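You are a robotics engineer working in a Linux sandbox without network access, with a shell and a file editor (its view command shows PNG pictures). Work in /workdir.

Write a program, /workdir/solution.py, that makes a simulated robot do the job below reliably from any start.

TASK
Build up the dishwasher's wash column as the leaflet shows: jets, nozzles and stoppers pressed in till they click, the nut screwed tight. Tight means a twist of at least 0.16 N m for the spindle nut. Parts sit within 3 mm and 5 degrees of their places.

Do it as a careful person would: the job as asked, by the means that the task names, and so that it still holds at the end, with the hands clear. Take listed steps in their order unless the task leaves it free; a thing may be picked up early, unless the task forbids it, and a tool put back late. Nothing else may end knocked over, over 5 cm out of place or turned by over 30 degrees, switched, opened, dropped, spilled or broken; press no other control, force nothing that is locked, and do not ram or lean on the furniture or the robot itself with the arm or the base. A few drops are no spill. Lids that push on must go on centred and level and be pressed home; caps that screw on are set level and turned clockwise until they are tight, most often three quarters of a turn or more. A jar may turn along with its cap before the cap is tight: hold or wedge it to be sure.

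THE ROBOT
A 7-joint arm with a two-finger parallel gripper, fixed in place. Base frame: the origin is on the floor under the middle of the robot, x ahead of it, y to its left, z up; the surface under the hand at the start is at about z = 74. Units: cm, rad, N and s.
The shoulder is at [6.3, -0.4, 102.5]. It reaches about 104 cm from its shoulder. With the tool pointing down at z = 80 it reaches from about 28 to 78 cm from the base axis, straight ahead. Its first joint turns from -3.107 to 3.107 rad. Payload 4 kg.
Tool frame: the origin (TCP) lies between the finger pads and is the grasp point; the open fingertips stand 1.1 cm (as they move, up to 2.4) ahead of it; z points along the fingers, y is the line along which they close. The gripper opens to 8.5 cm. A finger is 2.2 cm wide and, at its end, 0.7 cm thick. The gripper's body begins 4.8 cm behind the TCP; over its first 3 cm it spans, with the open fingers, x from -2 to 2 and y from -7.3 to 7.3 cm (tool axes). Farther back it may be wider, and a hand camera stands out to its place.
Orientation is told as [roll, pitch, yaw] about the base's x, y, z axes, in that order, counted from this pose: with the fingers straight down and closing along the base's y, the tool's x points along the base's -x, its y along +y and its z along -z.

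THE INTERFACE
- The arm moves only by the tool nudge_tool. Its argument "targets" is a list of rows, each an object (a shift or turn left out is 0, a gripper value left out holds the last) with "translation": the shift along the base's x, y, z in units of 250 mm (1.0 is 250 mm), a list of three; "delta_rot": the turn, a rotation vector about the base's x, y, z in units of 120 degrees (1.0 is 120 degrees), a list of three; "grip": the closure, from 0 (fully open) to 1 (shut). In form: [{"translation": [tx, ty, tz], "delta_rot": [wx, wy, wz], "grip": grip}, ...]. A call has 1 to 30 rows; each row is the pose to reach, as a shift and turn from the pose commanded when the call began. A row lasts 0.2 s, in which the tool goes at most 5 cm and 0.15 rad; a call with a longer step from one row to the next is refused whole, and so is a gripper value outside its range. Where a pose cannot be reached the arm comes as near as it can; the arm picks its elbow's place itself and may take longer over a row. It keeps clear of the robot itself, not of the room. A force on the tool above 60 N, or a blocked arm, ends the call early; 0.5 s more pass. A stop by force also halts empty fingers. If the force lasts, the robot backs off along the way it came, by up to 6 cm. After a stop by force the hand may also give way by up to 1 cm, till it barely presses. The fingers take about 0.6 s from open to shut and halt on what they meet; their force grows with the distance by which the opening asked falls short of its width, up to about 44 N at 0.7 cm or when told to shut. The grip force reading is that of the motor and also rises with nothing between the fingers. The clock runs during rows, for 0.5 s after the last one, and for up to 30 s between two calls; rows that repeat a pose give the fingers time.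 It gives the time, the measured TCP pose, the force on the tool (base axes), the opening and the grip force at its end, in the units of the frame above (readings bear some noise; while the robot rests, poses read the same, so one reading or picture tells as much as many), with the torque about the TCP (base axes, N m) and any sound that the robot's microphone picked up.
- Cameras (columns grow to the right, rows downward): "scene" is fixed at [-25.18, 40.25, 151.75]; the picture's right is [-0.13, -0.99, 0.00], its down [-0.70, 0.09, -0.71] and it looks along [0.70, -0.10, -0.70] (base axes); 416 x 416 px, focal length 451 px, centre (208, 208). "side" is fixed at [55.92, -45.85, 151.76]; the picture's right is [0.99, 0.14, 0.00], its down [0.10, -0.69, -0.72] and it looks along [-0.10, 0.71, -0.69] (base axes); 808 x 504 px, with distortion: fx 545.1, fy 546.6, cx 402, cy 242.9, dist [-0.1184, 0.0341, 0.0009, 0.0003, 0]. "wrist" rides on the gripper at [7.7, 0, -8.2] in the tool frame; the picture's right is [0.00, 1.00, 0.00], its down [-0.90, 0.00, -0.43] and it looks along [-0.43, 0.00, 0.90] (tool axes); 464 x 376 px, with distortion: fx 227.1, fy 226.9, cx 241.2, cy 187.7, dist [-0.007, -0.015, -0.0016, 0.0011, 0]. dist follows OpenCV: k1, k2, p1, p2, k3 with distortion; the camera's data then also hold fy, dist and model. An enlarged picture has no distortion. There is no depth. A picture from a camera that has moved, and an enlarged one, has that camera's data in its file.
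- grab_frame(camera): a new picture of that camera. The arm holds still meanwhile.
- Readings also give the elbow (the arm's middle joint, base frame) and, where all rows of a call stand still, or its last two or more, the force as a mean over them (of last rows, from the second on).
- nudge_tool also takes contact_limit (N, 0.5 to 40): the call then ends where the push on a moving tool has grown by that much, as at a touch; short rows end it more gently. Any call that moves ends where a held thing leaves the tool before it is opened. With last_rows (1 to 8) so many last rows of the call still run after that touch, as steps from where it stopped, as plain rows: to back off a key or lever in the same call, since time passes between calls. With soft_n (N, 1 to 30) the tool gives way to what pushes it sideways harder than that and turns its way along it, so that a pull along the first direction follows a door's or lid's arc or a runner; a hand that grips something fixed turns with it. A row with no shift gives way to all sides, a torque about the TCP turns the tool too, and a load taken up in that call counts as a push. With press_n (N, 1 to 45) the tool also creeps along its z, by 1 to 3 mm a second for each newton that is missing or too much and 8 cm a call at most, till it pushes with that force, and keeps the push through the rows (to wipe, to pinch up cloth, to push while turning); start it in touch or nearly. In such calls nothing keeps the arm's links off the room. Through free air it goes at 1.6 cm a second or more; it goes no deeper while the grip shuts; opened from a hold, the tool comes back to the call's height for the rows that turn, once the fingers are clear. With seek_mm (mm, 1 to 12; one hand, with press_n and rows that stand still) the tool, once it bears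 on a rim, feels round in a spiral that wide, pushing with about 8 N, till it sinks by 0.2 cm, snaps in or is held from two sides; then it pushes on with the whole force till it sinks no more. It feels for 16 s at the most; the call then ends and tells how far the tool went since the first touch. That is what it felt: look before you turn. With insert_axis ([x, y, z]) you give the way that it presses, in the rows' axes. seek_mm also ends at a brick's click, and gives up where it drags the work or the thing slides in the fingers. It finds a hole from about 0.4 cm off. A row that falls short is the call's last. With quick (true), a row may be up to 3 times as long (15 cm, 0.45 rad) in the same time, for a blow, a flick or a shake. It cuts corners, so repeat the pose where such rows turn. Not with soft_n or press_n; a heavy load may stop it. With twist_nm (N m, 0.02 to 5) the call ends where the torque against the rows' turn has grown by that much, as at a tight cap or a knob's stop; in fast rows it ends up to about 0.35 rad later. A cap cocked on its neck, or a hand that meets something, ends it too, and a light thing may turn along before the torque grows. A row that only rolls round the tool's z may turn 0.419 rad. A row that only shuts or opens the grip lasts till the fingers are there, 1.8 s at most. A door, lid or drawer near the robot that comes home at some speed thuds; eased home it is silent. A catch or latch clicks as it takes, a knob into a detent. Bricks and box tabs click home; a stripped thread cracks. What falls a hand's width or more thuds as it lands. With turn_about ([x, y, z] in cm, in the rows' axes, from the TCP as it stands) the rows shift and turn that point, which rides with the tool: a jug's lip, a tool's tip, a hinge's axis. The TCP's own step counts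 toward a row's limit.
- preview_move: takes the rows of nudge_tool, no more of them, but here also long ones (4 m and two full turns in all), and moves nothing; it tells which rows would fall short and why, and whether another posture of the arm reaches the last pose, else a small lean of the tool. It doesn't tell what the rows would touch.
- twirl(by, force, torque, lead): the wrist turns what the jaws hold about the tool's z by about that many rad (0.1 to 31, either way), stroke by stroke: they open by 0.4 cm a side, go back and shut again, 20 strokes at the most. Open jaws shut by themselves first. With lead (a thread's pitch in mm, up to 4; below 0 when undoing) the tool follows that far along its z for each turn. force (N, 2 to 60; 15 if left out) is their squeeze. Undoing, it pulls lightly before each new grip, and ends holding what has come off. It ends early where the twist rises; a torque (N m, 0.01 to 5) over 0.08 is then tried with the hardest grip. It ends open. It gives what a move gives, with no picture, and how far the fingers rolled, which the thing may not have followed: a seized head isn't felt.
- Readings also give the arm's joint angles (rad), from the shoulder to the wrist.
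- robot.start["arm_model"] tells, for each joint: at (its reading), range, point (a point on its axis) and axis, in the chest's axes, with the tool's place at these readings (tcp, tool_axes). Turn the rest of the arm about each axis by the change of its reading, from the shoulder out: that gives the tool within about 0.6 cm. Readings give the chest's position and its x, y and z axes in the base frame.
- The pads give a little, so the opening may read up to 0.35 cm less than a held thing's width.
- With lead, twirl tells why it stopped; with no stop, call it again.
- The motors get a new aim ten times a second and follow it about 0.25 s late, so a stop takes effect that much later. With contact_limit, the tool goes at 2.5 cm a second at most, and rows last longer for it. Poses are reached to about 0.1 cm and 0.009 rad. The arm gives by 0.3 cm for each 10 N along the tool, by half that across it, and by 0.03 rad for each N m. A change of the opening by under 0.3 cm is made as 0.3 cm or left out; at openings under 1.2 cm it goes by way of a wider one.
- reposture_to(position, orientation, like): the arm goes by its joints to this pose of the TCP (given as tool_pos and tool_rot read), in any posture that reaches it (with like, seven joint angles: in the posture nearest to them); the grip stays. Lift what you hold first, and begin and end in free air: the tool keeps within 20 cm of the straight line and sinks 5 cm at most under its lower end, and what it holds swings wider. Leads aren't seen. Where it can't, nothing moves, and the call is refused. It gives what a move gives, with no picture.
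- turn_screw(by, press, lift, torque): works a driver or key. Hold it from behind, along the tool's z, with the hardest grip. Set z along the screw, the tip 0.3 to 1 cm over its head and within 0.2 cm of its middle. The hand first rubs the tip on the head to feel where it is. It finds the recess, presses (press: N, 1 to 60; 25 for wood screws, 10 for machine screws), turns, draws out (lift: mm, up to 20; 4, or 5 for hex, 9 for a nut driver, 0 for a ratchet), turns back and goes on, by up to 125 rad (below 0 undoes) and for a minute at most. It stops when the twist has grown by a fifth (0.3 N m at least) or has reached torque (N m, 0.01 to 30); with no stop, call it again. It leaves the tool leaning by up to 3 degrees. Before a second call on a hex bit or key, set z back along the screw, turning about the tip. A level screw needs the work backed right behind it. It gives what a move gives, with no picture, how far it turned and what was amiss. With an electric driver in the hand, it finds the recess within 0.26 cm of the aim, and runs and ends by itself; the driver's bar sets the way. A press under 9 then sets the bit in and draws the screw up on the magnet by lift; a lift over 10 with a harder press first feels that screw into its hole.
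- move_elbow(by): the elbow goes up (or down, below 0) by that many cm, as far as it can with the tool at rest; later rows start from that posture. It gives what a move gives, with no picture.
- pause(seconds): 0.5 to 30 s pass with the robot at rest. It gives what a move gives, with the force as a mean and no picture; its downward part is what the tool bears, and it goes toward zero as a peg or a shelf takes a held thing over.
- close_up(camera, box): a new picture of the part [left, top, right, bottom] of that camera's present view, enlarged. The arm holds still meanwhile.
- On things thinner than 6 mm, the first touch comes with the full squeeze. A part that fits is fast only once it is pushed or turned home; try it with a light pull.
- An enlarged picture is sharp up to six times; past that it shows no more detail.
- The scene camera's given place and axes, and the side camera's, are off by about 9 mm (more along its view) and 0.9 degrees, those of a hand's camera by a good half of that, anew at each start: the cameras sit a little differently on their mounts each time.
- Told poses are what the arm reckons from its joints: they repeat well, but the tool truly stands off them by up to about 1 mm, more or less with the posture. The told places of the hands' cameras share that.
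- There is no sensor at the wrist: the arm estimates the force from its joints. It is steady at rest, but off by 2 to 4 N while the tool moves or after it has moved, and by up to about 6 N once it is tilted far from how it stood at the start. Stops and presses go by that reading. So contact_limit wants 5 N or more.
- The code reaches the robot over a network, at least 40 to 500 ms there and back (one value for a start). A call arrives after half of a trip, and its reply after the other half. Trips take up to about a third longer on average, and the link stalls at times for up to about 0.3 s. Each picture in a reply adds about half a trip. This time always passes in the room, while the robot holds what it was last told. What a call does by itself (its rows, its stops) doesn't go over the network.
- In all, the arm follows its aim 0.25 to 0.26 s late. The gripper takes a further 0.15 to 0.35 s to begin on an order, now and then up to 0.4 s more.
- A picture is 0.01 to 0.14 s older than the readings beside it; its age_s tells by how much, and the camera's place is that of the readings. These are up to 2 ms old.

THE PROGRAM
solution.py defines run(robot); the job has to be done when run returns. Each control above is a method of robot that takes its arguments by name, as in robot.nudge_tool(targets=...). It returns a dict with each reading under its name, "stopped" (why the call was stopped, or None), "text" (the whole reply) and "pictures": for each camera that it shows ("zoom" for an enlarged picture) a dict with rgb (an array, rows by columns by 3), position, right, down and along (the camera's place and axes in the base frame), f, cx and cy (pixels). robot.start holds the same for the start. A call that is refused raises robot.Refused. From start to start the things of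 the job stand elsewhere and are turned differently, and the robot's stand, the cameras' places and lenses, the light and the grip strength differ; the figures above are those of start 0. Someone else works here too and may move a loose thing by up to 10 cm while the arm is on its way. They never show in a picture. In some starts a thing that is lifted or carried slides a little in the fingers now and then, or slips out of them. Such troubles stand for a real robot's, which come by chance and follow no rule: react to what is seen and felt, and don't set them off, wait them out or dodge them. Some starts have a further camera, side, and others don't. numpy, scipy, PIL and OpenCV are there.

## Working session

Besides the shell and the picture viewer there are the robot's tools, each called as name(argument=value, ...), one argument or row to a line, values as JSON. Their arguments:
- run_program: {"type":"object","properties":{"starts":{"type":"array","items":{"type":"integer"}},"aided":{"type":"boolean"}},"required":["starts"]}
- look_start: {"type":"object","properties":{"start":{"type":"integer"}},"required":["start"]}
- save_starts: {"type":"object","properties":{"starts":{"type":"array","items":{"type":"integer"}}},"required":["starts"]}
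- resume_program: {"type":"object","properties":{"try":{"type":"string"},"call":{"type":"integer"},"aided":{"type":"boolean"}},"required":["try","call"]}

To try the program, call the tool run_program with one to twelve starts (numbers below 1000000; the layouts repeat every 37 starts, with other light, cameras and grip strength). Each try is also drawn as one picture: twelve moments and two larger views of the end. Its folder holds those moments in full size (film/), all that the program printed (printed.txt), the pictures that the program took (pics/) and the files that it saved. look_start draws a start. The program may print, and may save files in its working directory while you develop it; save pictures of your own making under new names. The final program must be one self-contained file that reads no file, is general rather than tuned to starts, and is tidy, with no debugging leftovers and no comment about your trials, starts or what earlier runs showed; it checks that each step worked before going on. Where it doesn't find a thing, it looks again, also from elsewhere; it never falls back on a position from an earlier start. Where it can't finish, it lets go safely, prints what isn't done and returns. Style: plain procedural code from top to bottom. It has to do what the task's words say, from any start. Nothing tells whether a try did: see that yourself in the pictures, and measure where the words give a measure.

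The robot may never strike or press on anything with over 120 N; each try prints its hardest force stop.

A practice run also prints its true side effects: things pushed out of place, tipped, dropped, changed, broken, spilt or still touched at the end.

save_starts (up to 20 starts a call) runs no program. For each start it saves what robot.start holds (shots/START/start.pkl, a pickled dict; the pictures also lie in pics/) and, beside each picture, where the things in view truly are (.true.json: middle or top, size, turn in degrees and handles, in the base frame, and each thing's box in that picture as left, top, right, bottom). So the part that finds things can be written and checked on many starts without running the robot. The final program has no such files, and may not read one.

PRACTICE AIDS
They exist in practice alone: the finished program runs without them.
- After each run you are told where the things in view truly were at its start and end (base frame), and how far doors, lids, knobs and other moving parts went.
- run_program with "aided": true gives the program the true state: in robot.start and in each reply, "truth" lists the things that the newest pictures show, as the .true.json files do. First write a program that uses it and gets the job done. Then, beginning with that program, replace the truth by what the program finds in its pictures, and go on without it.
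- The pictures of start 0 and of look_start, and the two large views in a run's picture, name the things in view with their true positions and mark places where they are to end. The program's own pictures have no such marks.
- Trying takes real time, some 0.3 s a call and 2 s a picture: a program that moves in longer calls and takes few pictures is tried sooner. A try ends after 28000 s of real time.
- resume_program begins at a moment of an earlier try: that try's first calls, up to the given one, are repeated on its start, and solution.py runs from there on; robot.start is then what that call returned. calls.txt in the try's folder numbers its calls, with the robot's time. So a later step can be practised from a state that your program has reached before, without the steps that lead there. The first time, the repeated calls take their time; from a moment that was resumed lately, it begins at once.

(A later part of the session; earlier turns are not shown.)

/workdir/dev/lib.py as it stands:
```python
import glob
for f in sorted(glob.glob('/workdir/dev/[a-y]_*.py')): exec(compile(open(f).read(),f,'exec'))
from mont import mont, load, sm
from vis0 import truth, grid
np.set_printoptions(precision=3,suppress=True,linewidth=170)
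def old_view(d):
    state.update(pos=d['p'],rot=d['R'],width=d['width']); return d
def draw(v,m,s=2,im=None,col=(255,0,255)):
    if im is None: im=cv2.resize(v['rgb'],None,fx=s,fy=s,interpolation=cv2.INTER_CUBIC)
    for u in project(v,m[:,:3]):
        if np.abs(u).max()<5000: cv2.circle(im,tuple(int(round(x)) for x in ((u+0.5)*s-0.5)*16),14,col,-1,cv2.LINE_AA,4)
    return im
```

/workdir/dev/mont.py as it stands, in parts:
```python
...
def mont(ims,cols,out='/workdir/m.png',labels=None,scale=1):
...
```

```bash
cd /workdir; sed -n 570,612p runs/059_start102/calls.txt; ls runs/059_start102/pics | grep png | tail -52 | tr '\n' ' '; cat dev/pv.py; cat dev/z_exp.py | head -120
```

```text
570 954.1 s nudge_tool
571 955.2 s nudge_tool
572 958.7 s nudge_tool
573 960.7 s move_elbow
574 964.2 s nudge_tool
575 964.4 s close_up
576 964.8 s close_up
577 966.0 s nudge_tool
578 968.1 s nudge_tool
579 969.3 s nudge_tool
580 972.4 s nudge_tool
581 974.0 s nudge_tool
582 975.1 s nudge_tool
583 976.7 s nudge_tool
584 978.1 s nudge_tool
585 979.3 s nudge_tool
586 981.3 s nudge_tool
587 988.0 s nudge_tool
588 991.2 s nudge_tool
589 993.5 s move_elbow
590 995.0 s nudge_tool
591 995.3 s close_up
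592 996.4 s nudge_tool
593 998.6 s nudge_tool
594 999.6 s nudge_tool
595 1001.0 s nudge_tool
596 1002.4 s nudge_tool
597 1002.7 s close_up
598 1004.3 s nudge_tool
599 1005.4 s nudge_tool
600 1009.9 s nudge_tool
601 1010.2 s close_up
602 1011.3 s nudge_tool
603 1013.7 s nudge_tool
604 1015.1 s nudge_tool
605 1023.9 s nudge_tool
606 1024.9 s nudge_tool
607 1026.5 s nudge_tool
608 1027.7 s nudge_tool
609 1027.9 s close_up
610 1031.4 s nudge_tool
611 1037.1 s nudge_tool
612 1039.1 s move_elbow
601_zoom.png 604_zoom.png 606_zoom.png 608_zoom.png 610_zoom.png 615_zoom.png 622_zoom.png 629_zoom.png 630_zoom.png 645_zoom.png 651_zoom.png 655_zoom.png 664_zoom.png 669_zoom.png 677_zoom.png 682_zoom.png 691_zoom.png 693_zoom.png 695_zoom.png 697_zoom.png 699_zoom.png 701_zoom.png 703_zoom.png 705_zoom.png 707_zoom.png 709_zoom.png 711_zoom.png 713_zoom.png 714_zoom.png 716_zoom.png 718_zoom.png 719_zoom.png 721_zoom.png 722_zoom.png 724_zoom.png 725_zoom.png 728_zoom.png 729_zoom.png 731_zoom.png 732_zoom.png 734_zoom.png 735_zoom.png 737_zoom.png 738_zoom.png 740_zoom.png 741_zoom.png 743_zoom.png 744_zoom.png 748_zoom.png 750_zoom.png 752_zoom.png 754_zoom.png # pv.py RUN idx cols scale : pictures with the fitted outlines
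import sys; sys.path.insert(0,'/workdir/dev')
from lib import *
L=load(sys.argv[1]); byn={d['n']:d for d in L if 'n' in d}
a=sys.argv[2]
idx=eval(a) if a[0]=='[' or a.startswith('range') else [n for n,d in byn.items() if any(x in str(d['tag']) for x in a.split(','))]
ims=[]
for n in idx:
    v=byn[n]; im=v['rgb'].copy()
    if len(sys.argv)<6:
      for (kind,pos,rot),col in zip(v.get('fits',[]),[(0,255,0),(255,0,255),(0,255,255),(255,255,0)]*9):
        e=seen_edges(v,kind,pos,rot) if 'hand' in v else outline(kind,None)
        if len(e): im=draw(v,placed(e,pos,rot),1,im,col)
    ims.append(im)
mont(ims,int(sys.argv[3]),labels=[f"{n} {byn[n]['tag']}" for n in idx],scale=float(sys.argv[4]))


# ---- experiment scaffolding
import pickle, traceback, time
LOG, OUT = [], []
np.set_printoptions(precision=2, suppress=True, linewidth=250)
def say(*a):
    OUT.append('%5.0f %3d ' % (state['reply']['t'], state['calls']) + ' '.join('%.2f' % x if isinstance(x, (float, np.floating)) else str(x) for x in a))
def brief(tag, r=None):
    r = r or state['reply']
    say(tag, 'p', r['tool_pos'], 'F', r['force'], 'w', r['width'], r['grip_force'], 'stop', (r['stopped'] or '')[:50], r.get('heard', ''))
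def keep(tag, v):
    d = {k: x for k, x in v.items() if k not in ('smooth', 'rgb') and not isinstance(k, tuple)}
    d.update(tag=tag, p=state['pos'], R=state['rot'], width=state['width'], jpg=cv2.imencode('.jpg', v['rgb'], [1, 95])[1], held=state['held'], n=len(LOG))
    LOG.append(d)
    return v
def snapshot():
    return pickle.loads(pickle.dumps({k: v for k, v in state.items() if not isinstance(k, tuple) and k not in ('robot', 'reply', 'clutter', 'bulky', 'points')}))
def fixed_shot(tag, point, span, cam='scene'):
    aim = state['aim']
    if cam not in state: state[cam] = act('grab_frame', camera=cam)['pictures'][cam]
    c = state[cam]
    q = np.array(point, float) - c['position']
    z = q @ c['along']
    u = np.array([c['cx'] + c['f'] * (q @ c['right']) / z, c['cy'] + c['f'] * (q @ c['down']) / z])
    size = np.array(c['rgb'].shape[1::-1], float)
    half = size / 2 * max(span * c['f'] / z / size[0], 1 / 6)
    u = np.clip(u, half, size - half)
    r = act('close_up', camera=cam, box=np.r_[u - half, u + half].tolist())
    state['aim'] = aim
    return keep(tag, r['pictures']['zoom'])
def wrap_call(name, before=None, after=None):
    f = globals()[name]
    def g(*a, **k):
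        old = state['tag0'] = state.get('tag'); state['tag'] = name if name not in ('act', 'picture_of', 'fit', 'travel', 'look_at', 'picture_of_held') else old
        try:
            if before: before(*a, **k)
            r = f(*a, **k)
            if after: after(r, *a, **k)
            return r
        except Setback as e:
            if not hasattr(e, 'told'): e.told = 1; say('!! SETBACK in', name, str(e)[:150], state['pos'], 'w', state['width'], state['reply']['joint angles'], '#%d' % len(LOG))
            raise
        finally:
            state['tag'] = old
    globals()[name] = g
deg = lambda a: '%.0f' % np.degrees(a)
def _act(r, name, **k):
    state['calls'] += 1
    if state['calls'] > state.get('limit', 9999): state['limit'] = 99999; raise KeyError('too many calls')
    j3 = r.get('joint angles', [0] * 7)[2]
    if name == 'reposture_to' or 'joint angles' in r and (r['joint angles'][5] < 0.3 or abs(r['joint angles'][1]) > 1.85 or abs(j3) > 1.6): say('      joints', name, state.get('tag'), r['joint angles'], r['tool_pos'], 'lean', deg(lean_of(state['rot'])), 'from %.2f' % state.get('j3', 0))
    state['j3'] = j3
    if name == 'twirl': brief('  twirl', r); say('     ', r['text'][r['text'].rfind(']]') + 2:][:40].replace('\n', ' | '))
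    elif 'seek_mm' in k: say('   seek', r['text'][r['text'].rfind(']]') + 2:][:200].replace('\n', ' | '), r['tool_pos'])
    elif name == 'nudge_tool' and (r['stopped'] or r.get('heard')) and state['tag'] not in ('touch_down', 'park'): brief('   .%s %s' % (state['tag'], k.get('contact_limit', '')), r)
def _fit(r, views, kind, pos, rot, *a, **k):
    if state['tag'] == 'sight_held': LOG[-1].setdefault('fits', []).append((kind, r[0], r[1])); state['shares'] = state.get('shares', [])[-2:] + [round(float(r[2]), 2)]
    elif state['tag'] in ('refit_loose', 'sits'):
        say('    fit', state['tag'], kind, 'share', float(r[2]), 'd', r[0] - pos, 'turn', np.degrees(turn_between(rot, r[1])).round(0), '#%d' % (len(LOG) - 1))
        LOG[-1].setdefault('fits', []).append((kind, r[0], r[1]))
    elif 'jpg' in LOG[-1]: LOG[-1]['last'] = (kind, r[0], r[1])
def _arm(r, arm, view, yaws):
    say('    arm', arm['kind'], 'share', float(r[2]), 'd', r[0] - arm['pos'], 'dyaw %.2f' % np.degrees(wrap(bearing(r[1][:, 0]) - bearing(arm['rot'][:, 0]))), 'off %.2f' % np.degrees(wrap(2 * (bearing(r[1][:, 0]) - proper_yaw(arm['kind']))) / 2), '#%d' % (len(LOG) - 1))
    LOG[-1]['fits'] = [(arm['kind'], r[0], r[1])]
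def _plan(r, kind):
    g, arm, yaw = r
    if g: say('  plan', kind, 'seat' if g['for_seat'] else 'PARK', centre_of(g['part']), 'tilt', deg(np.arccos(g['part']['rot'][2, 2])), 'lean', deg(lean_of(g['rot'])), deg(lean_of(g['way']['rot'])), 'head', deg(wrap(heading_of(g['rot']) - azimuth(g['pos']))), 'w', g['held']['width'], g['opening'], 'cost', g['cost'], g['way']['cost'], 'short', g['way'].get('short', ''), 'SWING %s' % deg(wrap(yaw - bearing(arm['rot'][:, 0]))) if arm else '')
def _mount(kind):
    state['limit'] = min(state['calls'] + 260, 1500); say('MOUNT', kind); LOG.append(dict(tag='state', kind=kind, call=state['calls'], state=snapshot()))
def _ident(t, views, kind, centre, reach):
    say('  identify', kind, centre, 'share', float(t[1]), t[0] and centre_of(t[0]), t[0] and t[0]['rot'][:, 2], '#%d' % (len(LOG) - 1))
    LOG[-1]['ask'] = (kind, centre)
    if t[0]: LOG[-1]['fits'] = [(kind, t[0]['pos'], t[0]['rot'])]
def instrument():
    wrap_call('act', after=_act)
    wrap_call('picture_of', after=lambda v, *a: keep(state['tag'], v))
    wrap_call('fit', after=_fit); wrap_call('refit_arm', after=_arm); wrap_call('plan', after=_plan); wrap_call('mount', before=_mount); wrap_call('identify', after=_ident)
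    wrap_call('touch_down', after=lambda r, *a: say('   rise', float(r)))
    wrap_call('take', after=lambda r, g: say('   taken w', state['width'], 'held', state['held']['pos'], 'lean', deg(upright_lean(state['held'])), state.get('shares'), '#%d' % (len(LOG) - 1)))
    wrap_call('sight_held', after=lambda r: say('    held d', centre_of(in_fingers(r[0])) - centre_of(state['as seen'] or state['held']), 'y %.2f' % ((r[0]['pos'] - state['pos']) @ state['rot'][:, 1]), deg(upright_lean(in_fingers(r[0])) - upright_lean(state['as seen'] or state['held'])), state['shares'][-2:], '#%d' % (len(LOG) - 1)))
    wrap_call('bear_on', after=lambda r, s, o: say('    bear', float(r), state['pos'], state['reply']['force']))
    for n in ('feel_in', 'slide_in'): wrap_call(n, before=lambda w: say('  seat', w['seat']['spot'], 'lean', deg(lean_of(w['rot'])), 'head', deg(wrap(heading_of(w['rot']) - azimuth(w['seat']['pos']))), 'short', float(w['short'])),
              after=lambda r, w: say('   fed', 'NO' if r is None else 'h %.2f sag %.2f' % (state['pos'][2] - r[2], sag(w['seat'])), state['heard']))
    wrap_call('press', before=lambda: state.update(p0=state['pos']), after=lambda r: say('   press', r, state['pos'] - state['p0'], state['reply']['force']))
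    wrap_call('way_to', after=lambda r, *a: max(strain(*q) for q in r) > 1.05 and say('      PATH strain', float(max(strain(*q) for q in r)), state['tag0']))
    wrap_call('pressing', after=lambda r, p, *a: say('   pressing', p['spot'], 'lean', deg(lean_of(r[1])), 'head', deg(wrap(heading_of(r[1]) - bearing(p['mounted']['rot'] @ p['spot']))), 'load', float(effort(p['pos'] + r[0], r[1]))))
    wrap_call('trim_clutter', before=lambda p: say('  > TRIM'))
    wrap_call('sits', after=lambda r, *a: say('   sits', r))
    wrap_call('push_into_well', after=lambda r, s: say('   pushed', r, state['pos'] - s['pos']))
    wrap_call('tighten', after=lambda r, *a: say('   tight', r))
    wrap_call('calibrate', after=lambda r, c, v: say('cal', r, state['camera error'], c['pos'], state['lens']['pos'] - CAMERA, state['offset']))
    for n in ('shove', 'search_near', 'search', 'swing', 'park', 'press_with_fingertips', 'align_arms', 'regain'): wrap_call(n, before=lambda *a, n=n: say('  >', n))
    for n in ('refit_loose', 'sight_hole', 'sight_arms', 'survey', 'stereo_views', 'examine', 'travel', 'put_on_seat'): wrap_call(n)
def begin(robot):
    state['calls'] = 0
    prepare(robot)
def run(robot):
    try:
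        begin(robot); instrument()
        experiment(robot)
        say('DONE')
    except Exception as e:
        say('ENDED', repr(e) if isinstance(e, (Unfinished, Setback)) else traceback.format_exc()); print(OUT[-1][-400:])
    try: fixed_shot('end', state['column']['pos'] + 5 * UP, 40)
    except Exception: pass
    LOG.append(dict(tag='state', kind='end', state=snapshot(), clutter=state['clutter'], bulky=state.get('bulky'), points=np.float32(state.get('points', 0))))
    for d in LOG:
        if d['tag'] in ('stereo_views',): d.pop('jpg', None)
    pickle.dump(LOG, open('log.pkl', 'wb'))
    open('out.txt', 'w').write('\n'.join(OUT) + '\n')
def restore(robot, folder, call):
    L = pickle.load(open('/workdir/runs/%s/log.pkl' % folder, 'rb'))
    S = [d for d in L if d['tag'] == 'state']
    state.update([d for d in S if d.get('call') == call][0]['state']); state.update({k: S[-1][k] for k in ('clutter', 'bulky', 'points')})
    LOG.append(dict(tag='none'))
    aim = state['aim']; act('pause', seconds=0.5); state['aim'] = aim
def verbose():
    def after(r, path, width=None, **k):
        say('      go', state['tag'], len(path), path[-1][0], k, '->', r['tool_pos'], r['force'], r['ft_torque'], 'w', r['width'], (r['stopped'] or '')[:200], r.get('heard', ''))
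```

```bash
cd /workdir; cat dev/k_work.py
```

```text
# ---------------------------------------------------------------- looking after things

def screened_by(things, pos, rot):
    """A test for fit: which points of a thing at this pose lie under or behind these parts."""
    def hidden(view, points):
        rays, found = unit(points @ rot.T + pos - view['pos']), np.zeros(len(points), bool)
        for thing in things:
            if thing['kind'] in ARM:
                arm = ARM[thing['kind']]
                for z in thing['pos'][2] - [0, arm['depth']]:
                    local = (view['pos'] + rays * (z - view['pos'][2]) / rays[:, 2:] - thing['pos']) @ thing['rot']
                    found |= (np.abs(local[:, :2]) < [arm['length'] / 2 + 0.1, arm['width'] / 2 + 0.1]).all(1)
            else:
                found |= np.linalg.norm(np.cross(rays, centre_of(thing) - view['pos']), axis=1) < HOLD[thing['kind']][0] + 0.45
        return found

    return hidden


def carried():
    """The held part in the base frame."""
    held = state['held']
    return dict(held, pos=state['pos'] + state['rot'] @ held['pos'], rot=state['rot'] @ held['rot'])


def plugs_seen(arm, view, yaw):
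    """How many of an arm's plugs a view shows where they would be at this yaw."""
    spots = [(plug['kind'], project(view, arm['pos'] + turned(yaw * UP) @ plug['spot'] + 0.8 * UP)) for plug in riders(arm)]
    return sum(colour_mask(sample(view['smooth'], pixel[None, None]), kind).item() for kind, pixel in spots if in_picture(view, pixel))


def refit_arm(arm, view, yaws):
    """A mounted arm's pose as a view shows it, tried from these yaws, and the share of its outline that is seen."""
    covers = [thing for thing in state['things'] if thing.get('mounted') and thing['pos'][2] > arm['pos'][2] - 0.1 and thing is not arm]
    now, trials = bearing(arm['rot'][:, 0]), []
    for yaw in yaws:
        turn_arm_model(arm, yaw)
        hidden = screened_by(covers + ([carried()] if state['held'] else []), arm['pos'], arm['rot'])
        trials.append(fit([view], arm['kind'], arm['pos'], arm['rot'], [0.06, 0.06, 0.03, 0.004, 0.004, 0.1], (8, 5, 3, 2, 2), hidden=hidden))
    turn_arm_model(arm, now)
    return max(trials, key=lambda trial: trial[2] + 0.15 * plugs_seen(arm, view, bearing(trial[1][:, 0])))


def turn_to(arm, yaw):
    """The least turn that lays an arm along this yaw."""
    return wrap(2 * (yaw - bearing(arm['rot'][:, 0]))) / 2


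def sight_arms():
    """Looks at the mounted arms from above and notes how they are turned. Only its plugs can tell an arm's ends apart."""
    arms = mounted('rinse arm') + mounted('wash arm')
    view = look_at(arms[0]['pos'], 24)
    if not view:
        raise Setback('the arms cannot be looked at')
    for arm in arms:
        edges, turns = outline(arm['kind'], None), np.radians(np.arange(-180, 180))
        yaws = bearing(arm['rot'][:, 0]) + turns
        scores = np.tile([best_shift(view, placed(edges, arm['pos'], turned(yaw * UP)), 2)[1] for yaw in yaws[:180]], 2)
        scores += [0.1 * plugs_seen(arm, view, yaw) - 0.003 * abs(turn) for yaw, turn in zip(yaws, turns)]
        tops = [index for index in np.argsort(-scores) if scores[index] == scores.take(range(index - 2, index + 3), mode='wrap').max()]
        _, rot, share = refit_arm(arm, view, yaws[tops[:6]])
        if share < 0.3 and arm is arms[0]:
            raise Setback(f'the {arm["kind"]} is not seen on the spindle')
        yaw = bearing(arm['rot'][:, 0]) + turn_to(arm, bearing((rot if share > 0.3 else arms[0]['rot'])[:, 0]))
        turn_arm_model(arm, yaw + np.pi * (plugs_seen(arm, view, yaw + np.pi) > plugs_seen(arm, view, yaw) + 0.6))


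def swing(arm, yaw):
    """Turns a mounted arm to a yaw, with one of its ends between the fingers."""
    sight_arms()
    path, width = swing_path(arm, yaw), ARM[arm['kind']]['width']
    if not path:
        raise Setback(f'the {arm["kind"]} cannot be turned')
    pos, rot = path[0]
    travel(pos + 4 * UP, rot, width + 1.6)
    expect(move(pos, step=0.5, contact_limit=8))
    set_width(width + 0.15)
    if not follow(path[1:], contact_limit=14)['stopped']:
        settle(*path[-1])
    turn_arm_model(arm, bearing(arm['rot'][:, 0]) + heading_of(state['rot']) - heading_of(rot))
    set_width(width + 1.6)
    shift(4 * UP)
    sight_arms()


def align_arms():
    """Turns the mounted arms to lie along and across the base. Returns whether they do."""
    arms = mounted('wash arm') + mounted('rinse arm')
    for _ in range(12):
        sight_arms()
        crooked = [arm for arm in arms if abs(turn_to(arm, proper_yaw(arm['kind']))) > 0.011]
        if not crooked:
            return True
        arm, other = crooked[0], arms[crooked[0] is arms[0]]
        turn = turn_to(arm, proper_yaw(arm['kind']))
        aside = turn_to(other, bearing(arm['rot'][:, 0]) + np.clip(turn / 2, -0.4, 0.4) + np.pi / 2)
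        options = [(arm, turn), (arm, turn - np.copysign(np.pi, turn))] + [(other, aside)] * int(abs(aside) > 0.1) + [(arm, turn / 2), (arm, turn / 4)]
        for which, angle in options:
            if swing_path(which, bearing(which['rot'][:, 0]) + angle):
                swing(which, bearing(which['rot'][:, 0]) + angle)
                break
    return False


def lose(part):
    """Notes that a part is no longer where it was thought to be."""
    state['things'] = others(part)
    state['last seen'].append((part['kind'], centre_of(part)))


def search_near(kind, place):
    """Looks for a lost part round the place where it was last seen, and then on its seat if that lies there."""
    count, place = missing(kind), np.r_[place[:2], min(place[2], state['table'] + 1) if apart(place, state['column']['pos']) > 12 else place[2]]
    for span in (14, 30):
        view = look_at(place, span) if missing(kind) == count else None
        for fallen in (False, True):
            if view and missing(kind) == count:
                find_in([view], kind, fallen, tries=2)
    found = examine(kind, place, 0.0, []) if missing(kind) == count and kind not in ARM else None
    state['things'] += [found] if found else []
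    for seat in seats(kind) if missing(kind) == count and kind not in (*PLUGS, 'nut') else []:
        if apart(seat['pos'], place) < 4:
            cocked = kind == 'cup' and cocked_cup(seat)
            if cocked or (push_into_well(seat) if kind in IN_WELLS else sits(seat)):
                state['things'].append(cocked or seat)


def search(kind):
    """Looks all over the table for a part of this kind, if none is at hand."""
    for radius, spread, tries in ((58, 1.04, 4), (44, 1.3, 7), (52, 1.43, 12)):
        if not loose(kind):
            views = survey(azimuth(state['column']['pos']), spread, radius)
            for fallen in (False, True):
                find_in(views, kind, fallen, tries)
            map_clutter()
    if not loose(kind):
        raise Unfinished(f'no {kind} is to be found')


# ---------------------------------------------------------------- taking and laying down

def at_height(part, height, view):
    """The part, slid along the view's line of sight till its centre is at this height. One picture tells distance poorly."""
    sight = centre_of(part) - view['pos']
    return dict(part, pos=part['pos'] + sight * (height - centre_of(part)[2]) / sight[2])


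def refit_loose(part, reach):
    """A part as a picture from here shows it near its known place, or None if it doesn't lie there like that."""
    kind, view = part['kind'], picture_of(centre_of(part), 18 if part['kind'] in ARM else 8)
    offset = match(view, kind, part['pos'], part['rot'], reach)[0]
    pos, rot, share = fit([view], kind, part['pos'], part['rot'], [reach, reach, 0.2, 0.01, 0.01, 0.1], (7, 5, 3, 2, 2), shifts=[offset])
    return at_height(dict(part, pos=pos, rot=rot), centre_of(part)[2], view) if share > 0.45 else None


def sight_held():
    """The held part as a picture shows it in the base frame, the share of its outline that is seen, and the picture.

    A slight turn in the fingers is believed only where the outline is clear. A cup may have swung far about its rim.
    """
    def fitted(pos, rot, turn, reach):
        shifts = [match(view, kind, pos, rot, reach)[0]] if reach else None
        return fit([view], kind, pos, rot, [0.3, 0.05, 0.3, 0.002, turn, 0.002], (7, 5, 3, 2, 2), state['rot'], shifts)

    part = carried()
    kind, view = part['kind'], picture_of(centre_of(part), 12 if part['kind'] in ARM else 3.5 + 1.5 * HOLD[part['kind']][0])
    part['pos'] = state['pos'] + state['rot'] @ (state['as seen'] or state['held'])['pos']
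    for turn in (0.1, 0.002):
        near, far = (fitted(part['pos'], part['rot'], turn, reach) for reach in (0, 1.2))
        pos, rot, share = far if far[2] > near[2] + 0.05 else near
        if share > 0.7 or np.linalg.norm(turn_between(part['rot'], rot)) > 0.12:
            break
    if kind == 'cup' and share < 0.5:
        rim, rots = 3 * part['rot'][:, 2], [turned(angle * state['rot'][:, 1]) @ part['rot'] for angle in np.linspace(-0.5, 0.5, 13)]
        swung = max((fitted(part['pos'] + rim - 3 * rot[:, 2], rot, 0.1, 0.4) for rot in rots), key=lambda trial: trial[2])
        pos, rot, share = swung if swung[2] > share + 0.12 else (pos, rot, share)
    return dict(part, pos=pos, rot=rot), share, view


def in_fingers(part):
    return in_hand(part, state['pos'], state['rot'], part['width'])


def touch_down(grip, pos):
    """Lowers the open fingers till they touch the ground. Returns by how much that is higher than was thought."""
    ground = pos[2] + grip['floor'] - grip['pos'][2] + (tip_reach(grip['opening']) - tip_reach(grip['held']['width'])) * abs(grip['rot'][2, 2])
    expect(move(np.r_[pos[:2], ground + 0.4], step=0.5, contact_limit=8))
    touched = shift(-0.75 * UP, step=0.08, contact_limit=5)['stopped']
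    if state['pos'][2] > ground + (0.28 if grip['for_seat'] else 0.55):
        raise Setback('a finger met something')
    return state['pos'][2] - ground if touched else 0.0


def take(grip):
    """Picks a part up. It is looked at once more from just above, and again when the fingers have shut."""
    part, rot, width = grip['part'], grip['rot'], grip['held']['width']
    part.update(tried=part.get('tried', []) + [rot], parked=part.get('parked') and not part.get('tried'))
    travel(grip['pos'] + 3.5 * UP, rot, grip['opening'])
    seen = refit_loose(part, 1.0)
    if not seen:
        lose(part)
        raise Setback(f'the {part["kind"]} is not where it was')
    moved, turn = centre_of(seen) - centre_of(part), turn_between(part['rot'], seen['rot'])[2]
    part.update(seen)
    if np.linalg.norm(moved) > 0.4 or abs(turn) > 0.1:
        part['tried'].pop()
        raise Setback(f'the {part["kind"]} has moved')
    pos = centre_of(part) + turned(turn * UP) @ (grip['pos'] + moved - centre_of(part))
    rot = turned(turn * UP) @ rot
    settle(pos + 3 * UP, rot)
    if grip['pos'][2] - grip['floor'] < 0.12:
        rise = touch_down(grip, pos)
        pos, part['pos'] = pos + rise * UP, part['pos'] + (rise if grip['for_seat'] else min(rise, 0.2)) * UP
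    else:
        expect(move(pos, step=0.5, contact_limit=8))
    settle(pos, rot)
    set_width(0)
    if not (width - 0.45 if grip['for_seat'] else 0.5 * width) < state['width'] < width + 0.4:
        set_width(grip['opening'])
        lose(part)
        raise Setback(f'the fingers missed the {part["kind"]}')
    state['things'], state['held'] = others(part), in_hand(part, state['pos'], state['rot'], state['width'] + 0.1)
    if grip['for_seat']:
        seen, _, view = sight_held()
        state['held'], state['as seen'] = in_fingers(at_height(seen, centre_of(part)[2], view)), in_fingers(seen)
    expect(shift(3 * UP, step=1.5))


def check_width():
    if state['width'] < state['held']['width'] - 0.5:
        raise Setback(f'the {state["held"]["kind"]} has left the fingers')


def check_hold():
    """Makes sure by a picture that the held part sits in the fingers as before; if it does not, notes how it sits now."""
    seen, share, _ = sight_held()
    now, before = in_fingers(seen), state['as seen']
    slide, sight = centre_of(now) - centre_of(before), unit(centre_of(before) - CAMERA)
    if np.linalg.norm(slide - 0.7 * (slide @ sight) * sight) > 0.1 or abs(upright_lean(now) - upright_lean(before)) > 0.08:
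        state['held'] = dict(now, pos=now['pos'] + centre_of(state['held']) - centre_of(before))
        state['as seen'] = now if share > 0.3 else None
        raise Setback(f'the {now["kind"]} has slid in the fingers')


def let_go(rise=3.5):
    """Opens the fingers a little and lifts them. Returns the part as it was let go."""
    part = carried()
    set_width(part['width'] + 0.9)
    state['held'] = state['as seen'] = None
    shift(rise * UP, step=2)
    return dict(kind=part['kind'], pos=part['pos'], rot=part['rot'])


def shove(part, start, end, rot):
    """Pushes a part out into the open with the shut fingertips."""
    travel(start + 3 * UP, rot, 0)
    lose(part)
    expect(move(start, step=0.3, contact_limit=6))
    shift(end - start, step=0.2, contact_limit=8)
    shift(3 * UP)


def park():
    """Lays the held part down on a clear place, and looks at how it has come to rest."""
    way = parking(state['held'], parking_places(state['held']['kind']), room_map(state['things'], 0.8))
    if not way:
        raise Unfinished(f'there is no place to lay the {state["held"]["kind"]} down')
    travel(way['pos'] + 2 * UP, way['rot'])
    shift(-2.5 * UP, step=0.2, contact_limit=5)
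    shift(0.1 * UP)
    part = let_go()
    found = examine(part['kind'], centre_of(part), bearing(part['rot'][:, 0]), [])
    if found:
        state['things'].append(dict(found, parked=True))
    else:
        lose(part)


# ---------------------------------------------------------------- mounting

def mouth(seat):
    """How far over its seat a part begins to go in."""
    kind = seat['kind']
    if on_spindle(kind):
        return state['column']['pos'][2] + SPINDLE_HEIGHT - seat['pos'][2] + (ARM[kind]['depth'] if kind in ARM else 0)
    return -PROFILE[kind][0][1] if kind in PLUGS else WELL_DEPTH


def sight_hole(seat):
    """Where a hole of a mounted arm is, seen in a picture from here, so that the errors of hand and camera drop out."""
    arm = seat['mounted']
    turns = np.array([0, -0.15, 0.15, -0.3, 0.3, -0.5, 0.5, -0.75, 0.75, -1.0, 1.0]) / abs(seat['spot'][0])
    pos, rot, share = refit_arm(arm, picture_of(seat['pos'], 13), bearing(arm['rot'][:, 0]) + turns)
    hole = pos + rot @ seat['spot']
    if share < (0.35 if apart(hole, arm['pos'] + arm['rot'] @ seat['spot']) < 0.3 else 0.6):
        sight_arms()
        raise Setback(f'the {arm["kind"]} has turned')
    turn_arm_model(arm, bearing(rot[:, 0]))
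    seat['pos'] = arm['pos'] + arm['rot'] @ seat['spot']
    return hole


def feel_in(way):
    """Lowers the held part into its well or onto the spindle, and feels round where it meets a rim or the spindle's shoulder.

    That would tilt a cup in the fingers, so a cup is only lifted and tried a little aside. Returns the hand's position with
    the part on its seat, or None if it has not gone in.
    """
    seat, rot, kind = way['seat'], way['rot'], way['seat']['kind']
    over = seat['pos'] - rot @ state['held']['pos'] + (mouth(seat) + 1.5) * UP
    inside = way['short'] + 0.45 if kind == 'cup' else mouth(seat) - (0.18 if kind == 'nut' else 0.8)
    enough = min(inside, way['short'] + {'bung': 0.35, 'nut': np.inf}.get(kind, 1.5))
    travel(over, rot)
    for ahead, aside in ((0, 0), (-0.2, 0), (0.2, 0), (0, 0.25), (0, -0.25), (-0.45, 0), (0.45, 0)):
        check_hold()
        pos = seat['pos'] - rot @ state['held']['pos'] + ahead * flat(heading_of(rot)) + aside * rot[:, 1]
        settle(pos + (mouth(seat) + 0.5) * UP, rot)
        if not shift(-min(1.5, mouth(seat)) * UP, step=0.2, contact_limit=7)['stopped']:
            move(pos + (way['short'] or -0.6) * UP, step=0.5, contact_limit=7)
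        for spiral in (3, 2):
            if state['pos'][2] > pos[2] + enough and kind != 'cup':
                act('nudge_tool', targets=[{}] * 2, press_n=8, seek_mm=spiral, insert_axis=[0, 0, -1])
        check_width()
        if state['pos'][2] < pos[2] + inside:
            return pos
        move(np.r_[state['pos'][:2], over[2]], rot)
    return None


def bear_on(seat, offsets):
    """Moves the hand by these offsets while it pushes on an arm. Returns how high it would stand if the arm did not give."""
    pos, rot = state['aim']
    expect(follow([(pos + offset, rot) for offset in offsets]))
    state['aim'] = pos + offsets[-1], rot
    return state['pos'][2] + ARM[seat['mounted']['kind']]['give'] * seat['spot'][0] ** 2 * state['reply']['force'][2]


def slide_in(way):
    """Sets the held plug down short of its hole, and draws it along the arm till it drops in.

    The push keeps the arm from spinning away. Returns the hand's position with the plug on its seat, or None.
    """
    seat, rot = way['seat'], way['rot']
    over = seat['pos'] - rot @ state['held']['pos'] + (mouth(seat) + 1.5) * UP
    travel(over, rot)
    for aside in (0, 0, 0.15, -0.15, 0.3, -0.3):
        check_hold()
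        pos = sight_hole(seat) - rot @ state['held']['pos']
        outward = unit(seat['mounted']['rot'] @ seat['spot'])
        start = pos - 0.5 * outward + aside * np.cross(UP, outward)
        settle(start + (mouth(seat) + 0.5) * UP, rot)
        if move(start + (mouth(seat) - sag(seat) - 0.7) * UP, step=0.2, contact_limit=6)['stopped']:
            before, past = bear_on(seat, [-0.12 * UP, -0.25 * UP]), (pos - state['pos']) @ outward
            draw = [(past + 0.45) * share * outward for share in np.arange(1, 8) / 7]
            after = bear_on(seat, draw + [(past + back) * outward - depth * UP for back, depth in ((0.45, 0.1), (0.4, 0.2), (0.25, 0.25), (0.1, 0.25))])
            check_width()
            if 'snap' in state['heard'] or after < before - 0.15:
                return pos
        shift(1.5 * UP, step=0.3)
        move(np.r_[state['pos'][:2], over[2]], rot)
    return None


def press():
    """Pushes straight down, harder and harder, till a plug clicks home. Returns whether it did."""
    pos, rot = state['aim']
    for depth in np.arange(0.8, 3.7, 0.35):
        if 'snap' in state['heard'] or state['reply']['force'][2] > 36 or move(pos - depth * UP, rot, step=0.2)['stopped']:
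            break
        state['aim'] = pos - depth * UP, rot
    return 'snap' in state['heard']


def sits(seat, reach=0.3, slant=0.09):
    """Whether a picture from here, or else one from above, shows a part upright on this seat, and not stuck higher up in a well."""
    def fitted(view, lift, shifts):
        def sunk(_, points):
            return seat['pos'][2] + lift + points[:, 2] < state['column']['pos'][2]

        return fit([view], kind, seat['pos'] + lift * UP, seat['rot'], [0.08, 0.08, 0.3, 0.05, 0.05, 0.05], (9, 7, 5, 3, 2), shifts=shifts, hidden=sunk)

    kind = seat['kind']
    for look in (picture_of, look_at):
        view = look(centre_of(seat), 20 if kind in ARM else 8)
        if view:
            trials = [fitted(view, lift, shifts) for lift in ((0, 1) if kind in IN_WELLS else (0,))
                      for shifts in (None, [match(view, kind, seat['pos'] + lift * UP, seat['rot'], 0.4)[0]])]
            least = max([0.35] + [share for pos, _, share in trials[2:] if pos[2] > seat['pos'][2] + 0.6])
            if any(share > least and np.linalg.norm(pos - seat['pos']) < reach and rot[2, 2] > np.cos(slant) for pos, rot, share in trials):
                return True
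    return False


def press_with_fingertips(plug):
    """Presses a plug home that was left standing in its hole."""
    sight_arms()
    offset, rot = pressing(plug)
    travel(plug['pos'] + offset + 2 * UP, rot, 0)
    top = sight_hole(plug) + offset
    if not sits(plug, 0.7, 0.3):
        lose(plug)
        return
    travel(top + UP, rot, 0)
    settle(top + UP, rot)
    shift(-2.7 * UP, step=0.2, contact_limit=7)
    plug['standing'] = not press()
    move(top + 0.3 * UP, rot, step=0.3)
    shift(3 * UP)


def push_into_well(seat):
    """Pushes a part down in its well with the fingertips. Returns whether its top is felt where it should be."""
    width = 3.3 if seat['kind'] == 'cup' else 0
    offset, rot = pressing(seat, width)
    travel(seat['pos'] + offset + 3.5 * UP, rot, width)
    touched = shift(-4.6 * UP, step=0.2, contact_limit=12)['stopped']
    home = touched and abs((state['pos'] - seat['pos'] - offset)[2]) < 0.2 and state['width'] > width - 0.25
    shift(3 * UP)
    return home


def tighten(seat):
    """Screws the nut down till the twist has risen twice running. The hand starts with the nut between its fingers."""
    level, rises = state['held']['pos'][2], 0
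    state['held'] = state['as seen'] = None
    for _ in range(14):
        stopped = act('twirl', by=2 * np.pi, force=25, torque=NUT_TWIST, lead=NUT_PITCH)['stopped']
        rises = rises + 1 if stopped and 'torque' in stopped else 0
        if rises == 2:
            break
        settle(np.r_[seat['pos'][:2], max(state['pos'][2], seat['pos'][2] + level)], attitude(heading_of(state['rot'])))
    set_width(5)
    shift(4 * UP)
    return rises == 2 and sits(seat)


def put_on_seat(way):
    """Mounts the held part, and notes it as mounted once that is checked."""
    seat, kind = way['seat'], way['seat']['kind']
    state['heard'] = ''
    pos = slide_in(way) if kind in PLUGS else feel_in(way)
    if pos is None:
        park()
        return
    if kind == 'nut':
        done = tighten(seat)
    elif kind in PLUGS:
        seat['standing'], done = not press(), True
        move(pos + way['short'] * UP, way['rot'], step=0.25)
        let_go()
    else:
        shift(0.1 * UP)
        let_go()
        done = sits(seat) or kind in IN_WELLS and push_into_well(seat)
    if done:
        state['things'].append(seat)
    else:
        lose(seat)
    if done and kind in ARM:
        sight_arms()


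def regain():
    """After a setback: notes whether the part is still held, and lifts the hand clear."""
    if state['held'] and state['width'] < state['held']['width'] - 0.5:
        lose(carried())
        state['held'] = state['as seen'] = None
    shift(3 * UP, step=1.5)
    if state.pop('fell short', False):
        straighten_arm()


def trim_clutter(part):
    """Narrows the things round a part a little on the map, on which they stand wider than they are."""
    room, near = state['room'], np.zeros(state['room']['size'], np.uint8)
    cv2.circle(near, np.int32(cells_of(room, centre_of(part))).tolist(), int(8 / room['cell']), 1, cv2.FILLED)
    state['clutter'] = np.where(near, cv2.erode(state['clutter'], disc(room, room['cell'])), state['clutter'])


def fetch(kind):
    """Takes a part of this kind, or first makes room for that by swinging an arm aside or by pushing the part into the open."""
    search(kind)
    part = loose(kind)[0]
    for _ in range(4):
        grip, arm, yaw = plan(kind)
        if grip:
            return swing(arm, yaw) if arm else take(grip)
        push = shoving(part)
        if push:
            return shove(part, *push)
        part['cornered'] = True
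        trim_clutter(part)
    raise Unfinished(f'the {kind} lies where the hand cannot take it')


def mount(kind):
    """Finds a part of this kind, and keeps at it till it is mounted."""
    count, setbacks = len(mounted(kind)), 0
    for _ in range(40):
        standing = [plug for plug in mounted(kind) if plug.get('standing')]
        try:
            if standing:
                press_with_fingertips(standing[0])
            elif len(mounted(kind)) > count:
                return
            elif state['last seen']:
                search_near(*state['last seen'].pop())
            elif not state['held']:
                setbacks = 0
                fetch(kind)
            elif state['as seen'] and setbacks < 3 and (way := seating(state['held'], seat_maps(kind))):
                put_on_seat(way)
            else:
                park()
        except Setback:
            setbacks += 1
            regain()
    raise Unfinished(f'the {kind} could not be mounted')
```

```bash
cd /workdir; cat > dev/t90.py <<'E'
import sys; sys.path.insert(0,'/workdir/dev')
from mont import mont
import cv2, glob
run, ns = sys.argv[1], eval(sys.argv[2])
ims=[cv2.imread(glob.glob(f'/workdir/runs/{run}/pics/{n:03d}_*.png')[0])[...,::-1].copy() for n in ns]
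mont(ims,int(sys.argv[3]),labels=[str(n) for n in ns],scale=float(sys.argv[4]))
E
python3 dev/t90.py 059_start102 "[664,669,677,682,691,693,695,697,699,701,703,705]" 4 0.7; cat runs/059_start102/pics/677_zoom.json | head -40
```

```text
{"position": [39.25, -52.5, 80.91], "right": [0.1133, 0.9936, 0.0055], "down": [0.5667, -0.0692, 0.821], "along": [0.8161, -0.0899, -0.5709], "f": 681.4, "cx": 227.2, "cy": -79.0, "age_s": 0.042}
```

View /workdir/m.png

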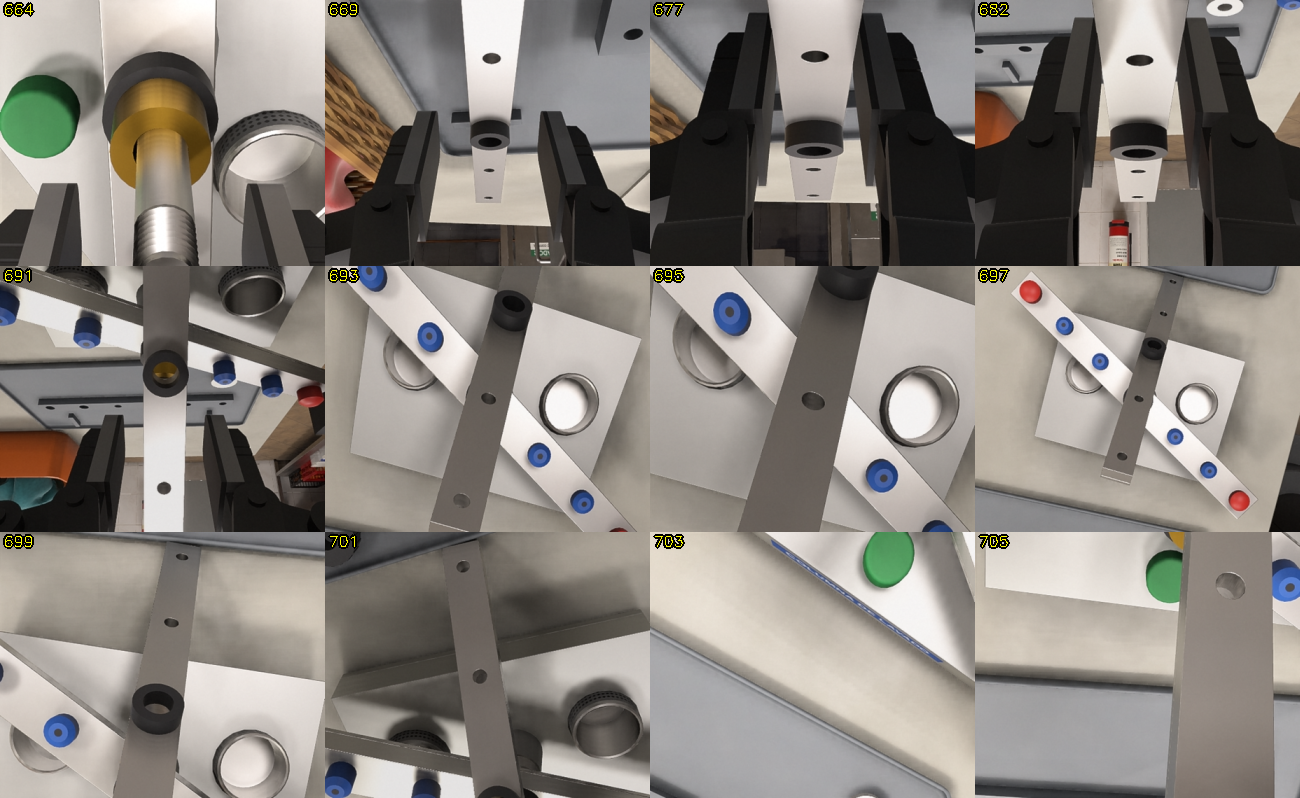

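```bash
cd /workdir; cp solution.py final_v1.py; cat > solution.py <<'E'
def run(robot):
    print(robot.start['text'][:900])
    robot.grab_frame(camera='wrist')
    robot.grab_frame(camera='scene')
    robot.close_up(camera='scene', box=[150, 180, 280, 310])
    r = robot.pause(seconds=0.5); print(r['text'][:400])
    for k in range(2):
        r = robot.nudge_tool(targets=[dict(translation=[0, 0, (i + 1) * 0.5 / 25]) for i in range(5)]); print(r['tool_pos'], r['force'], r['width'])
        robot.grab_frame(camera='wrist')
E
sed -n 1,140p dev/j_grasp.py
```

```text
# ---------------------------------------------------------------- planning

def mounted(kind):
    return [thing for thing in state['things'] if thing['kind'] == kind and thing.get('mounted')]


def loose(kind):
    return [thing for thing in state['things'] if thing['kind'] == kind and not thing.get('mounted')]


def on_spindle(kind):
    return kind in (*TWO_SIDED, *ARM)


def proper_yaw(kind):
    return bearing(state['column']['rot'][:, 0]) + (np.pi / 2 if kind == 'rinse arm' else 0)


def seats(kind):
    """The free places for a part of this kind, each told as the part would be once it is mounted there."""
    base = mounted(PLUGS[kind][0])[0] if kind in PLUGS else state['column']
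    if kind in PLUGS:
        spots = [(side * x, 0, 0) for x in PLUGS[kind][1] for side in (-1, 1)]
    elif on_spindle(kind):
        stack = sum(len(mounted(other)) * thickness for other, thickness in THICKNESS.items())
        spots = [(0, 0, BOSS_HEIGHT + stack + (ARM[kind]['depth'] if kind in ARM else 0))]
    else:
        spots = [(*BUNG_WELL, 0)] if kind == 'bung' else [(*well, -WELL_DEPTH) for well in CUP_WELLS]
    places = [dict(kind=kind, pos=base['pos'] + base['rot'] @ spot, rot=turned(proper_yaw(kind) * UP), mounted=base, spot=np.array(spot, float)) for spot in spots]
    return [place for place in places if all(np.linalg.norm(place['pos'] - other['pos']) > 1 for other in mounted(kind))]


def riders(arm):
    return [thing for thing in state['things'] if thing.get('mounted') is arm]


def turn_arm_model(arm, yaw):
    """Notes that a mounted arm, with what is pressed into it, stands at this yaw."""
    arm['rot'] = turned(yaw * UP)
    for plug in riders(arm):
        plug['pos'] = arm['pos'] + arm['rot'] @ plug['spot']


def contacts(part, for_seat):
    """Ways for the pads to meet a part: the hand's heading, the width between them, and the points at which they touch.

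    An arm that has rolled over on an edge is taken by its hub; elsewhere the pads would roll it further.
    """
    kind, axis = part['kind'], part['rot'][:, 2]
    radius, low, high = HOLD[kind][:3]
    line = part['pos'] + np.outer(np.linspace(low, high, 7)[1:-1], axis)
    if kind in ARM:
        along, roll = part['rot'][:, 0], np.arcsin(abs(part['rot'][2, 1]))
        width = 2 * radius if roll < SQUARE else 2 * radius * np.cos(roll) + THICKNESS[kind] * np.sin(roll)
        return [(bearing(side * along), width, line + x * along) for side in (-1, 1) for x in (0, -3.5, 3.5, -7, 7) if not x or roll < SQUARE]
    if abs(axis[2]) > 0.98:
        return [(heading, 2 * radius, line) for heading in np.arange(24) * np.pi / 12]
    ways, corners = [(bearing(side * axis), 2 * radius, line) for side in (-1, 1)], np.vstack(solids_of(part))
    for heading in [] if for_seat else bearing(axis) + np.arange(48) * np.pi / 24:
        across = corners @ flat(heading + np.pi / 2)
        ends = np.array([corners[across < across.min() + 0.03].mean(0), corners[across > across.max() - 0.03].mean(0)])
        if abs(np.sin(heading - bearing(axis))) > 0.1 and np.ptp(across) > 0.88 * np.linalg.norm(ends[1] - ends[0]):
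            ways.append((heading, np.ptp(across), ends))
    return ways


def in_hand(part, pos, rot, width):
    """The part in the frame of a hand at this pose. The pads set it straight if it lies nearly square to them."""
    held = dict(kind=part['kind'], pos=(part['pos'] - pos) @ rot, rot=rot.T @ part['rot'], width=width)
    if abs(held['rot'][1, 2]) < SQUARE:
        centre, axis, across = centre_of(held) * [1, 0, 1], unit(held['rot'][:, 2] * [1, 0, 1]), np.array([0.0, 1.0, 0.0])
        held['rot'] = np.stack([np.cross(across, axis), across, axis], 1)
        held['pos'] = held['pos'] + centre - centre_of(held)
    return held


def upright_lean(held):
    """The hand's lean at which the held part stands upright."""
    return np.arctan2(held['rot'][0, 2], -held['rot'][2, 2])


def finger_points(width, opening, lean):
    return np.vstack([underside(width, lean)[0], underside(opening, lean)[0]])


def effort(pos, rot):
    return max(strain(pos, rot), strain(pos + 6 * UP, rot))


def grips(part, for_seat):
    """Ways to take a part, best first. With for_seat, the pads leave free the end that goes into its seat.

    An upright part that is cornered may be held by the pads' edges, a little short of its middle.
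    """
    kind, things, grid = part['kind'], others(part), window(centre_of(part), 12 if part['kind'] in ARM else 8, 0.05)
    fine, coarse = height_map(grid, things), room_map(things, 0.8)
    maps = [(gap, cv2.dilate(fine, disc(grid, margin)), cost) for gap, margin, cost in ((0.7, 0.35, 0), (0.4, 0.2, 0.15), (0.22, 0.1, 0.4))]
    short = 0.36 * HOLD[kind][0] if part.get('cornered') and kind not in ARM and abs(part['rot'][2, 2]) > 0.98 else 0
    slides, lifts, found = np.arange(-12 - round(10 * short), 13 + round(10 * short)) * 0.1, np.arange(40) * 0.1, []
    for heading, width, line in contacts(part, for_seat):
        tip = tip_reach(width)
        for lean in np.radians([-30, -20, -15, -10, -5, 0, 10, 20, 30, 45, 60] if len(line) > 2 else [-15, 0, 20, 40]):
            rot = attitude(heading, lean)
            start = line.mean(0) - tip * rot[:, 2]
            held, load = in_hand(part, start, rot, width), effort(start, rot)
            if load >= 1 or for_seat and not can_stand(held):
                continue
            doubt = sum(np.linalg.norm(turn_between(rot, tried)) < 0.3 for tried in part.get('tried', []))
            body = 0.5 - headroom(state['room'], coarse, underside(width + 1.4, lean)[1] @ rot.T + start)
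            corners = lattice([-PAD_HALF_WIDTH, PAD_HALF_WIDTH], [0], [tip - 3.75, tip]) @ rot.T
            for gap, heights, cost in maps:
                starts = start + np.outer(slides, flat(heading))
                floor = -headroom(grid, heights, finger_points(width, width + 2 * gap, lean) @ rot.T + starts[:, None])
                poses = starts[:, None] + (np.maximum(floor + 0.05, body)[:, None] + lifts)[..., None] * UP
                x, _, z = np.moveaxis((line - poses[:, :, None]) @ rot, -1, 0)
                overlap = PAD_HALF_WIDTH - np.abs(x)
                depth = np.clip(np.minimum(tip - z, np.maximum(overlap, np.minimum(overlap + short, 0.1))), -0.1, 0.7)
                depth = depth.mean(-1) if len(line) > 2 else 0.5 * depth.min(-1) + 0.2 * depth.max(-1)
                costs = np.interp(depth, [0.07, 0.08, 0.15, 0.35, 0.7], [99, 3, 1.6, 0.5, 0]) + 0.15 * np.abs(x.mean(-1)) + 0.03 * np.abs(tip - 1.1 - z.mean(-1))
                if for_seat:
                    spare = ((poses[:, :, None] + corners - part['pos']) @ part['rot'][:, 2]).min(-1) - HOLD[kind][3]
                    costs += np.interp(spare, [-0.41, -0.4, -0.01, 0, 0.15], [99, 1.1, 0.8, 0.25, 0]) + 99 * (kind == 'nut') * (np.abs(x.mean(-1)) > 0.05)
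                best = np.unravel_index(costs.argmin(), costs.shape)
                if costs[best] < 9:
                    found.append(dict(part=part, pos=poses[best], rot=rot, opening=width + 2 * gap, held=in_hand(part, poses[best], rot, width),
                                      floor=starts[best[0], 2] + floor[best[0]],
                                      cost=costs[best] + cost + 0.8 * doubt + 0.6 * load ** 2 + 0.5 * abs(lean) + 0.1 * apart(line.mean(0), centre_of(part))))
    return sorted(found, key=lambda grip: grip['cost'])


def can_stand(held):
    """Whether the hand can lean so that the held part stands upright; for the nut it must not lean at all."""
    lean = upright_lean(held)
    return abs(held['rot'][1, 2]) < 0.1 and (abs(lean) < 0.06 if held['kind'] == 'nut' else -0.75 < lean < 1.55)


def seat_maps(kind):
    """The free seats for a kind, each with the height maps that the fingers and the rest of the hand have to clear there."""
```

resume_program(
  try="059_start102",
  call=631,
)

```text
start 102: the program ran to its end; ended at 1076 s after 8 calls; force stops 0; side effects: rinse arm is still touched; picture: runs/060_start102/film.png
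truly, at the start (base frame, cm): wash column middle [43.2, -23.0, 81.1], turned 177.0 degrees; filter cup middle [58.5, -6.0, 76.1], turned 40.0 degrees; filter cup middle [57.7, -41.2, 76.1], turned -74.0 degrees; drain bung middle [58.4, -48.3, 76.2], turned 151.0 degrees; slip ring middle [36.5, -4.5, 74.8], turned -90.0 degrees; slip ring middle [40.0, -41.3, 74.8], turned -152.0 degrees; spacer bush middle [43.4, -10.4, 74.8], turned 179.0 degrees; wash arm middle [48.5, 9.0, 76.5], turned 0.0 degrees; rinse arm middle [57.6, -54.6, 76.1], turned 173.0 degrees; wash jet middle [42.3, -2.2, 75.2], turned -166.0 degrees; wash jet middle [34.2, 4.7, 75.2], turned -8.0 degrees; wash jet middle [49.7, 14.0, 74.8], turned 37.0 degrees; wash jet middle [46.6, 5.0, 75.2], turned -86.0 degrees; arm stopper middle [56.0, 2.0, 75.6], turned -90.0 degrees; arm stopper middle [47.8, -3.4, 75.4], turned 174.0 degrees; rinse nozzle middle [37.3, -62.7, 74.7], turned 97.0 degrees
truly, at the end (base frame, cm): wash column middle [43.2, -23.0, 81.1], turned 177.0 degrees; filter cup middle [49.2, -24.6, 76.5], turned -80.0 degrees; filter cup middle [36.9, -23.9, 76.5], turned -33.0 degrees; drain bung middle [43.4, -18.3, 76.6], turned 108.0 degrees; slip ring middle [36.5, -4.5, 74.8], turned -90.0 degrees; slip ring middle [43.2, -23.0, 79.4], turned 80.0 degrees; spacer bush middle [43.2, -22.9, 83.2], turned 55.0 degrees; wash arm middle [43.2, -22.9, 81.1], turned -33.0 degrees; rinse arm middle [43.2, -23.4, 94.6], turned -94.0 degrees; wash jet middle [51.6, -28.3, 81.7], turned 43.0 degrees; wash jet middle [38.8, -20.1, 81.7], turned -142.0 degrees; wash jet middle [47.6, -25.7, 81.7], turned 21.0 degrees; wash jet middle [34.8, -17.6, 81.7], turned -142.0 degrees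; arm stopper middle [55.4, -30.7, 81.7], turned -97.0 degrees; arm stopper middle [31.0, -15.1, 81.7], turned 174.0 degrees; rinse nozzle middle [37.3, -62.7, 74.7], turned 97.0 degrees
t: 1068.4
tool_pos: [42.78, -30.39, 87.63]
tool_rot: [0.004, -0.623, 1.511]
force: [0.5, 1.3, -2.2]
mean force: [0.44, -0.44, 3.42]
ft_torque: [-0.26, -0.15, 0.07]
width: 2.2
grip_force: 41.1
joint angles: [-1.007, 0.911, -0.147, 1.189, -0.286, 1.529, -0.658]
elbow: [23.32, -28.4, 128.3]
joints allow a turn about the tool's z of: [2.793, -4.712]
the tool went since the first touch: [0.04, -0.23, -2.82]
chest position: [0.01, -0.01, 102.47]
chest axes: [[1.0, 0.0, 0.0], [0.0, 1.0, 0.0], [0.0, 0.0, 1.0]]
stopped in row 2: it sank and bears again, or is held from two sides; the commanded pose is now the measured one
t: 1071.0
tool_pos: [42.76, -30.4, 87.62]
tool_rot: [0.004, -0.623, 1.511]
force: [0.4, 1.5, -2.2]
mean force: [0.45, 1.43, -2.12]
ft_torque: [-0.27, -0.17, 0.07]
width: 2.2
grip_force: 40.7
joint angles: [-1.007, 0.913, -0.147, 1.189, -0.286, 1.529, -0.656]
elbow: [23.32, -28.4, 128.3]
chest position: [0.01, -0.01, 102.47]
chest axes: [[1.0, 0.0, 0.0], [0.0, 1.0, 0.0], [0.0, 0.0, 1.0]]
[42.76, -30.42, 90.12] [0.7, 2.2, -3.8] 2.2
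[42.76, -30.42, 92.62] [0.8, 2.2, -1.9] 2.2
```

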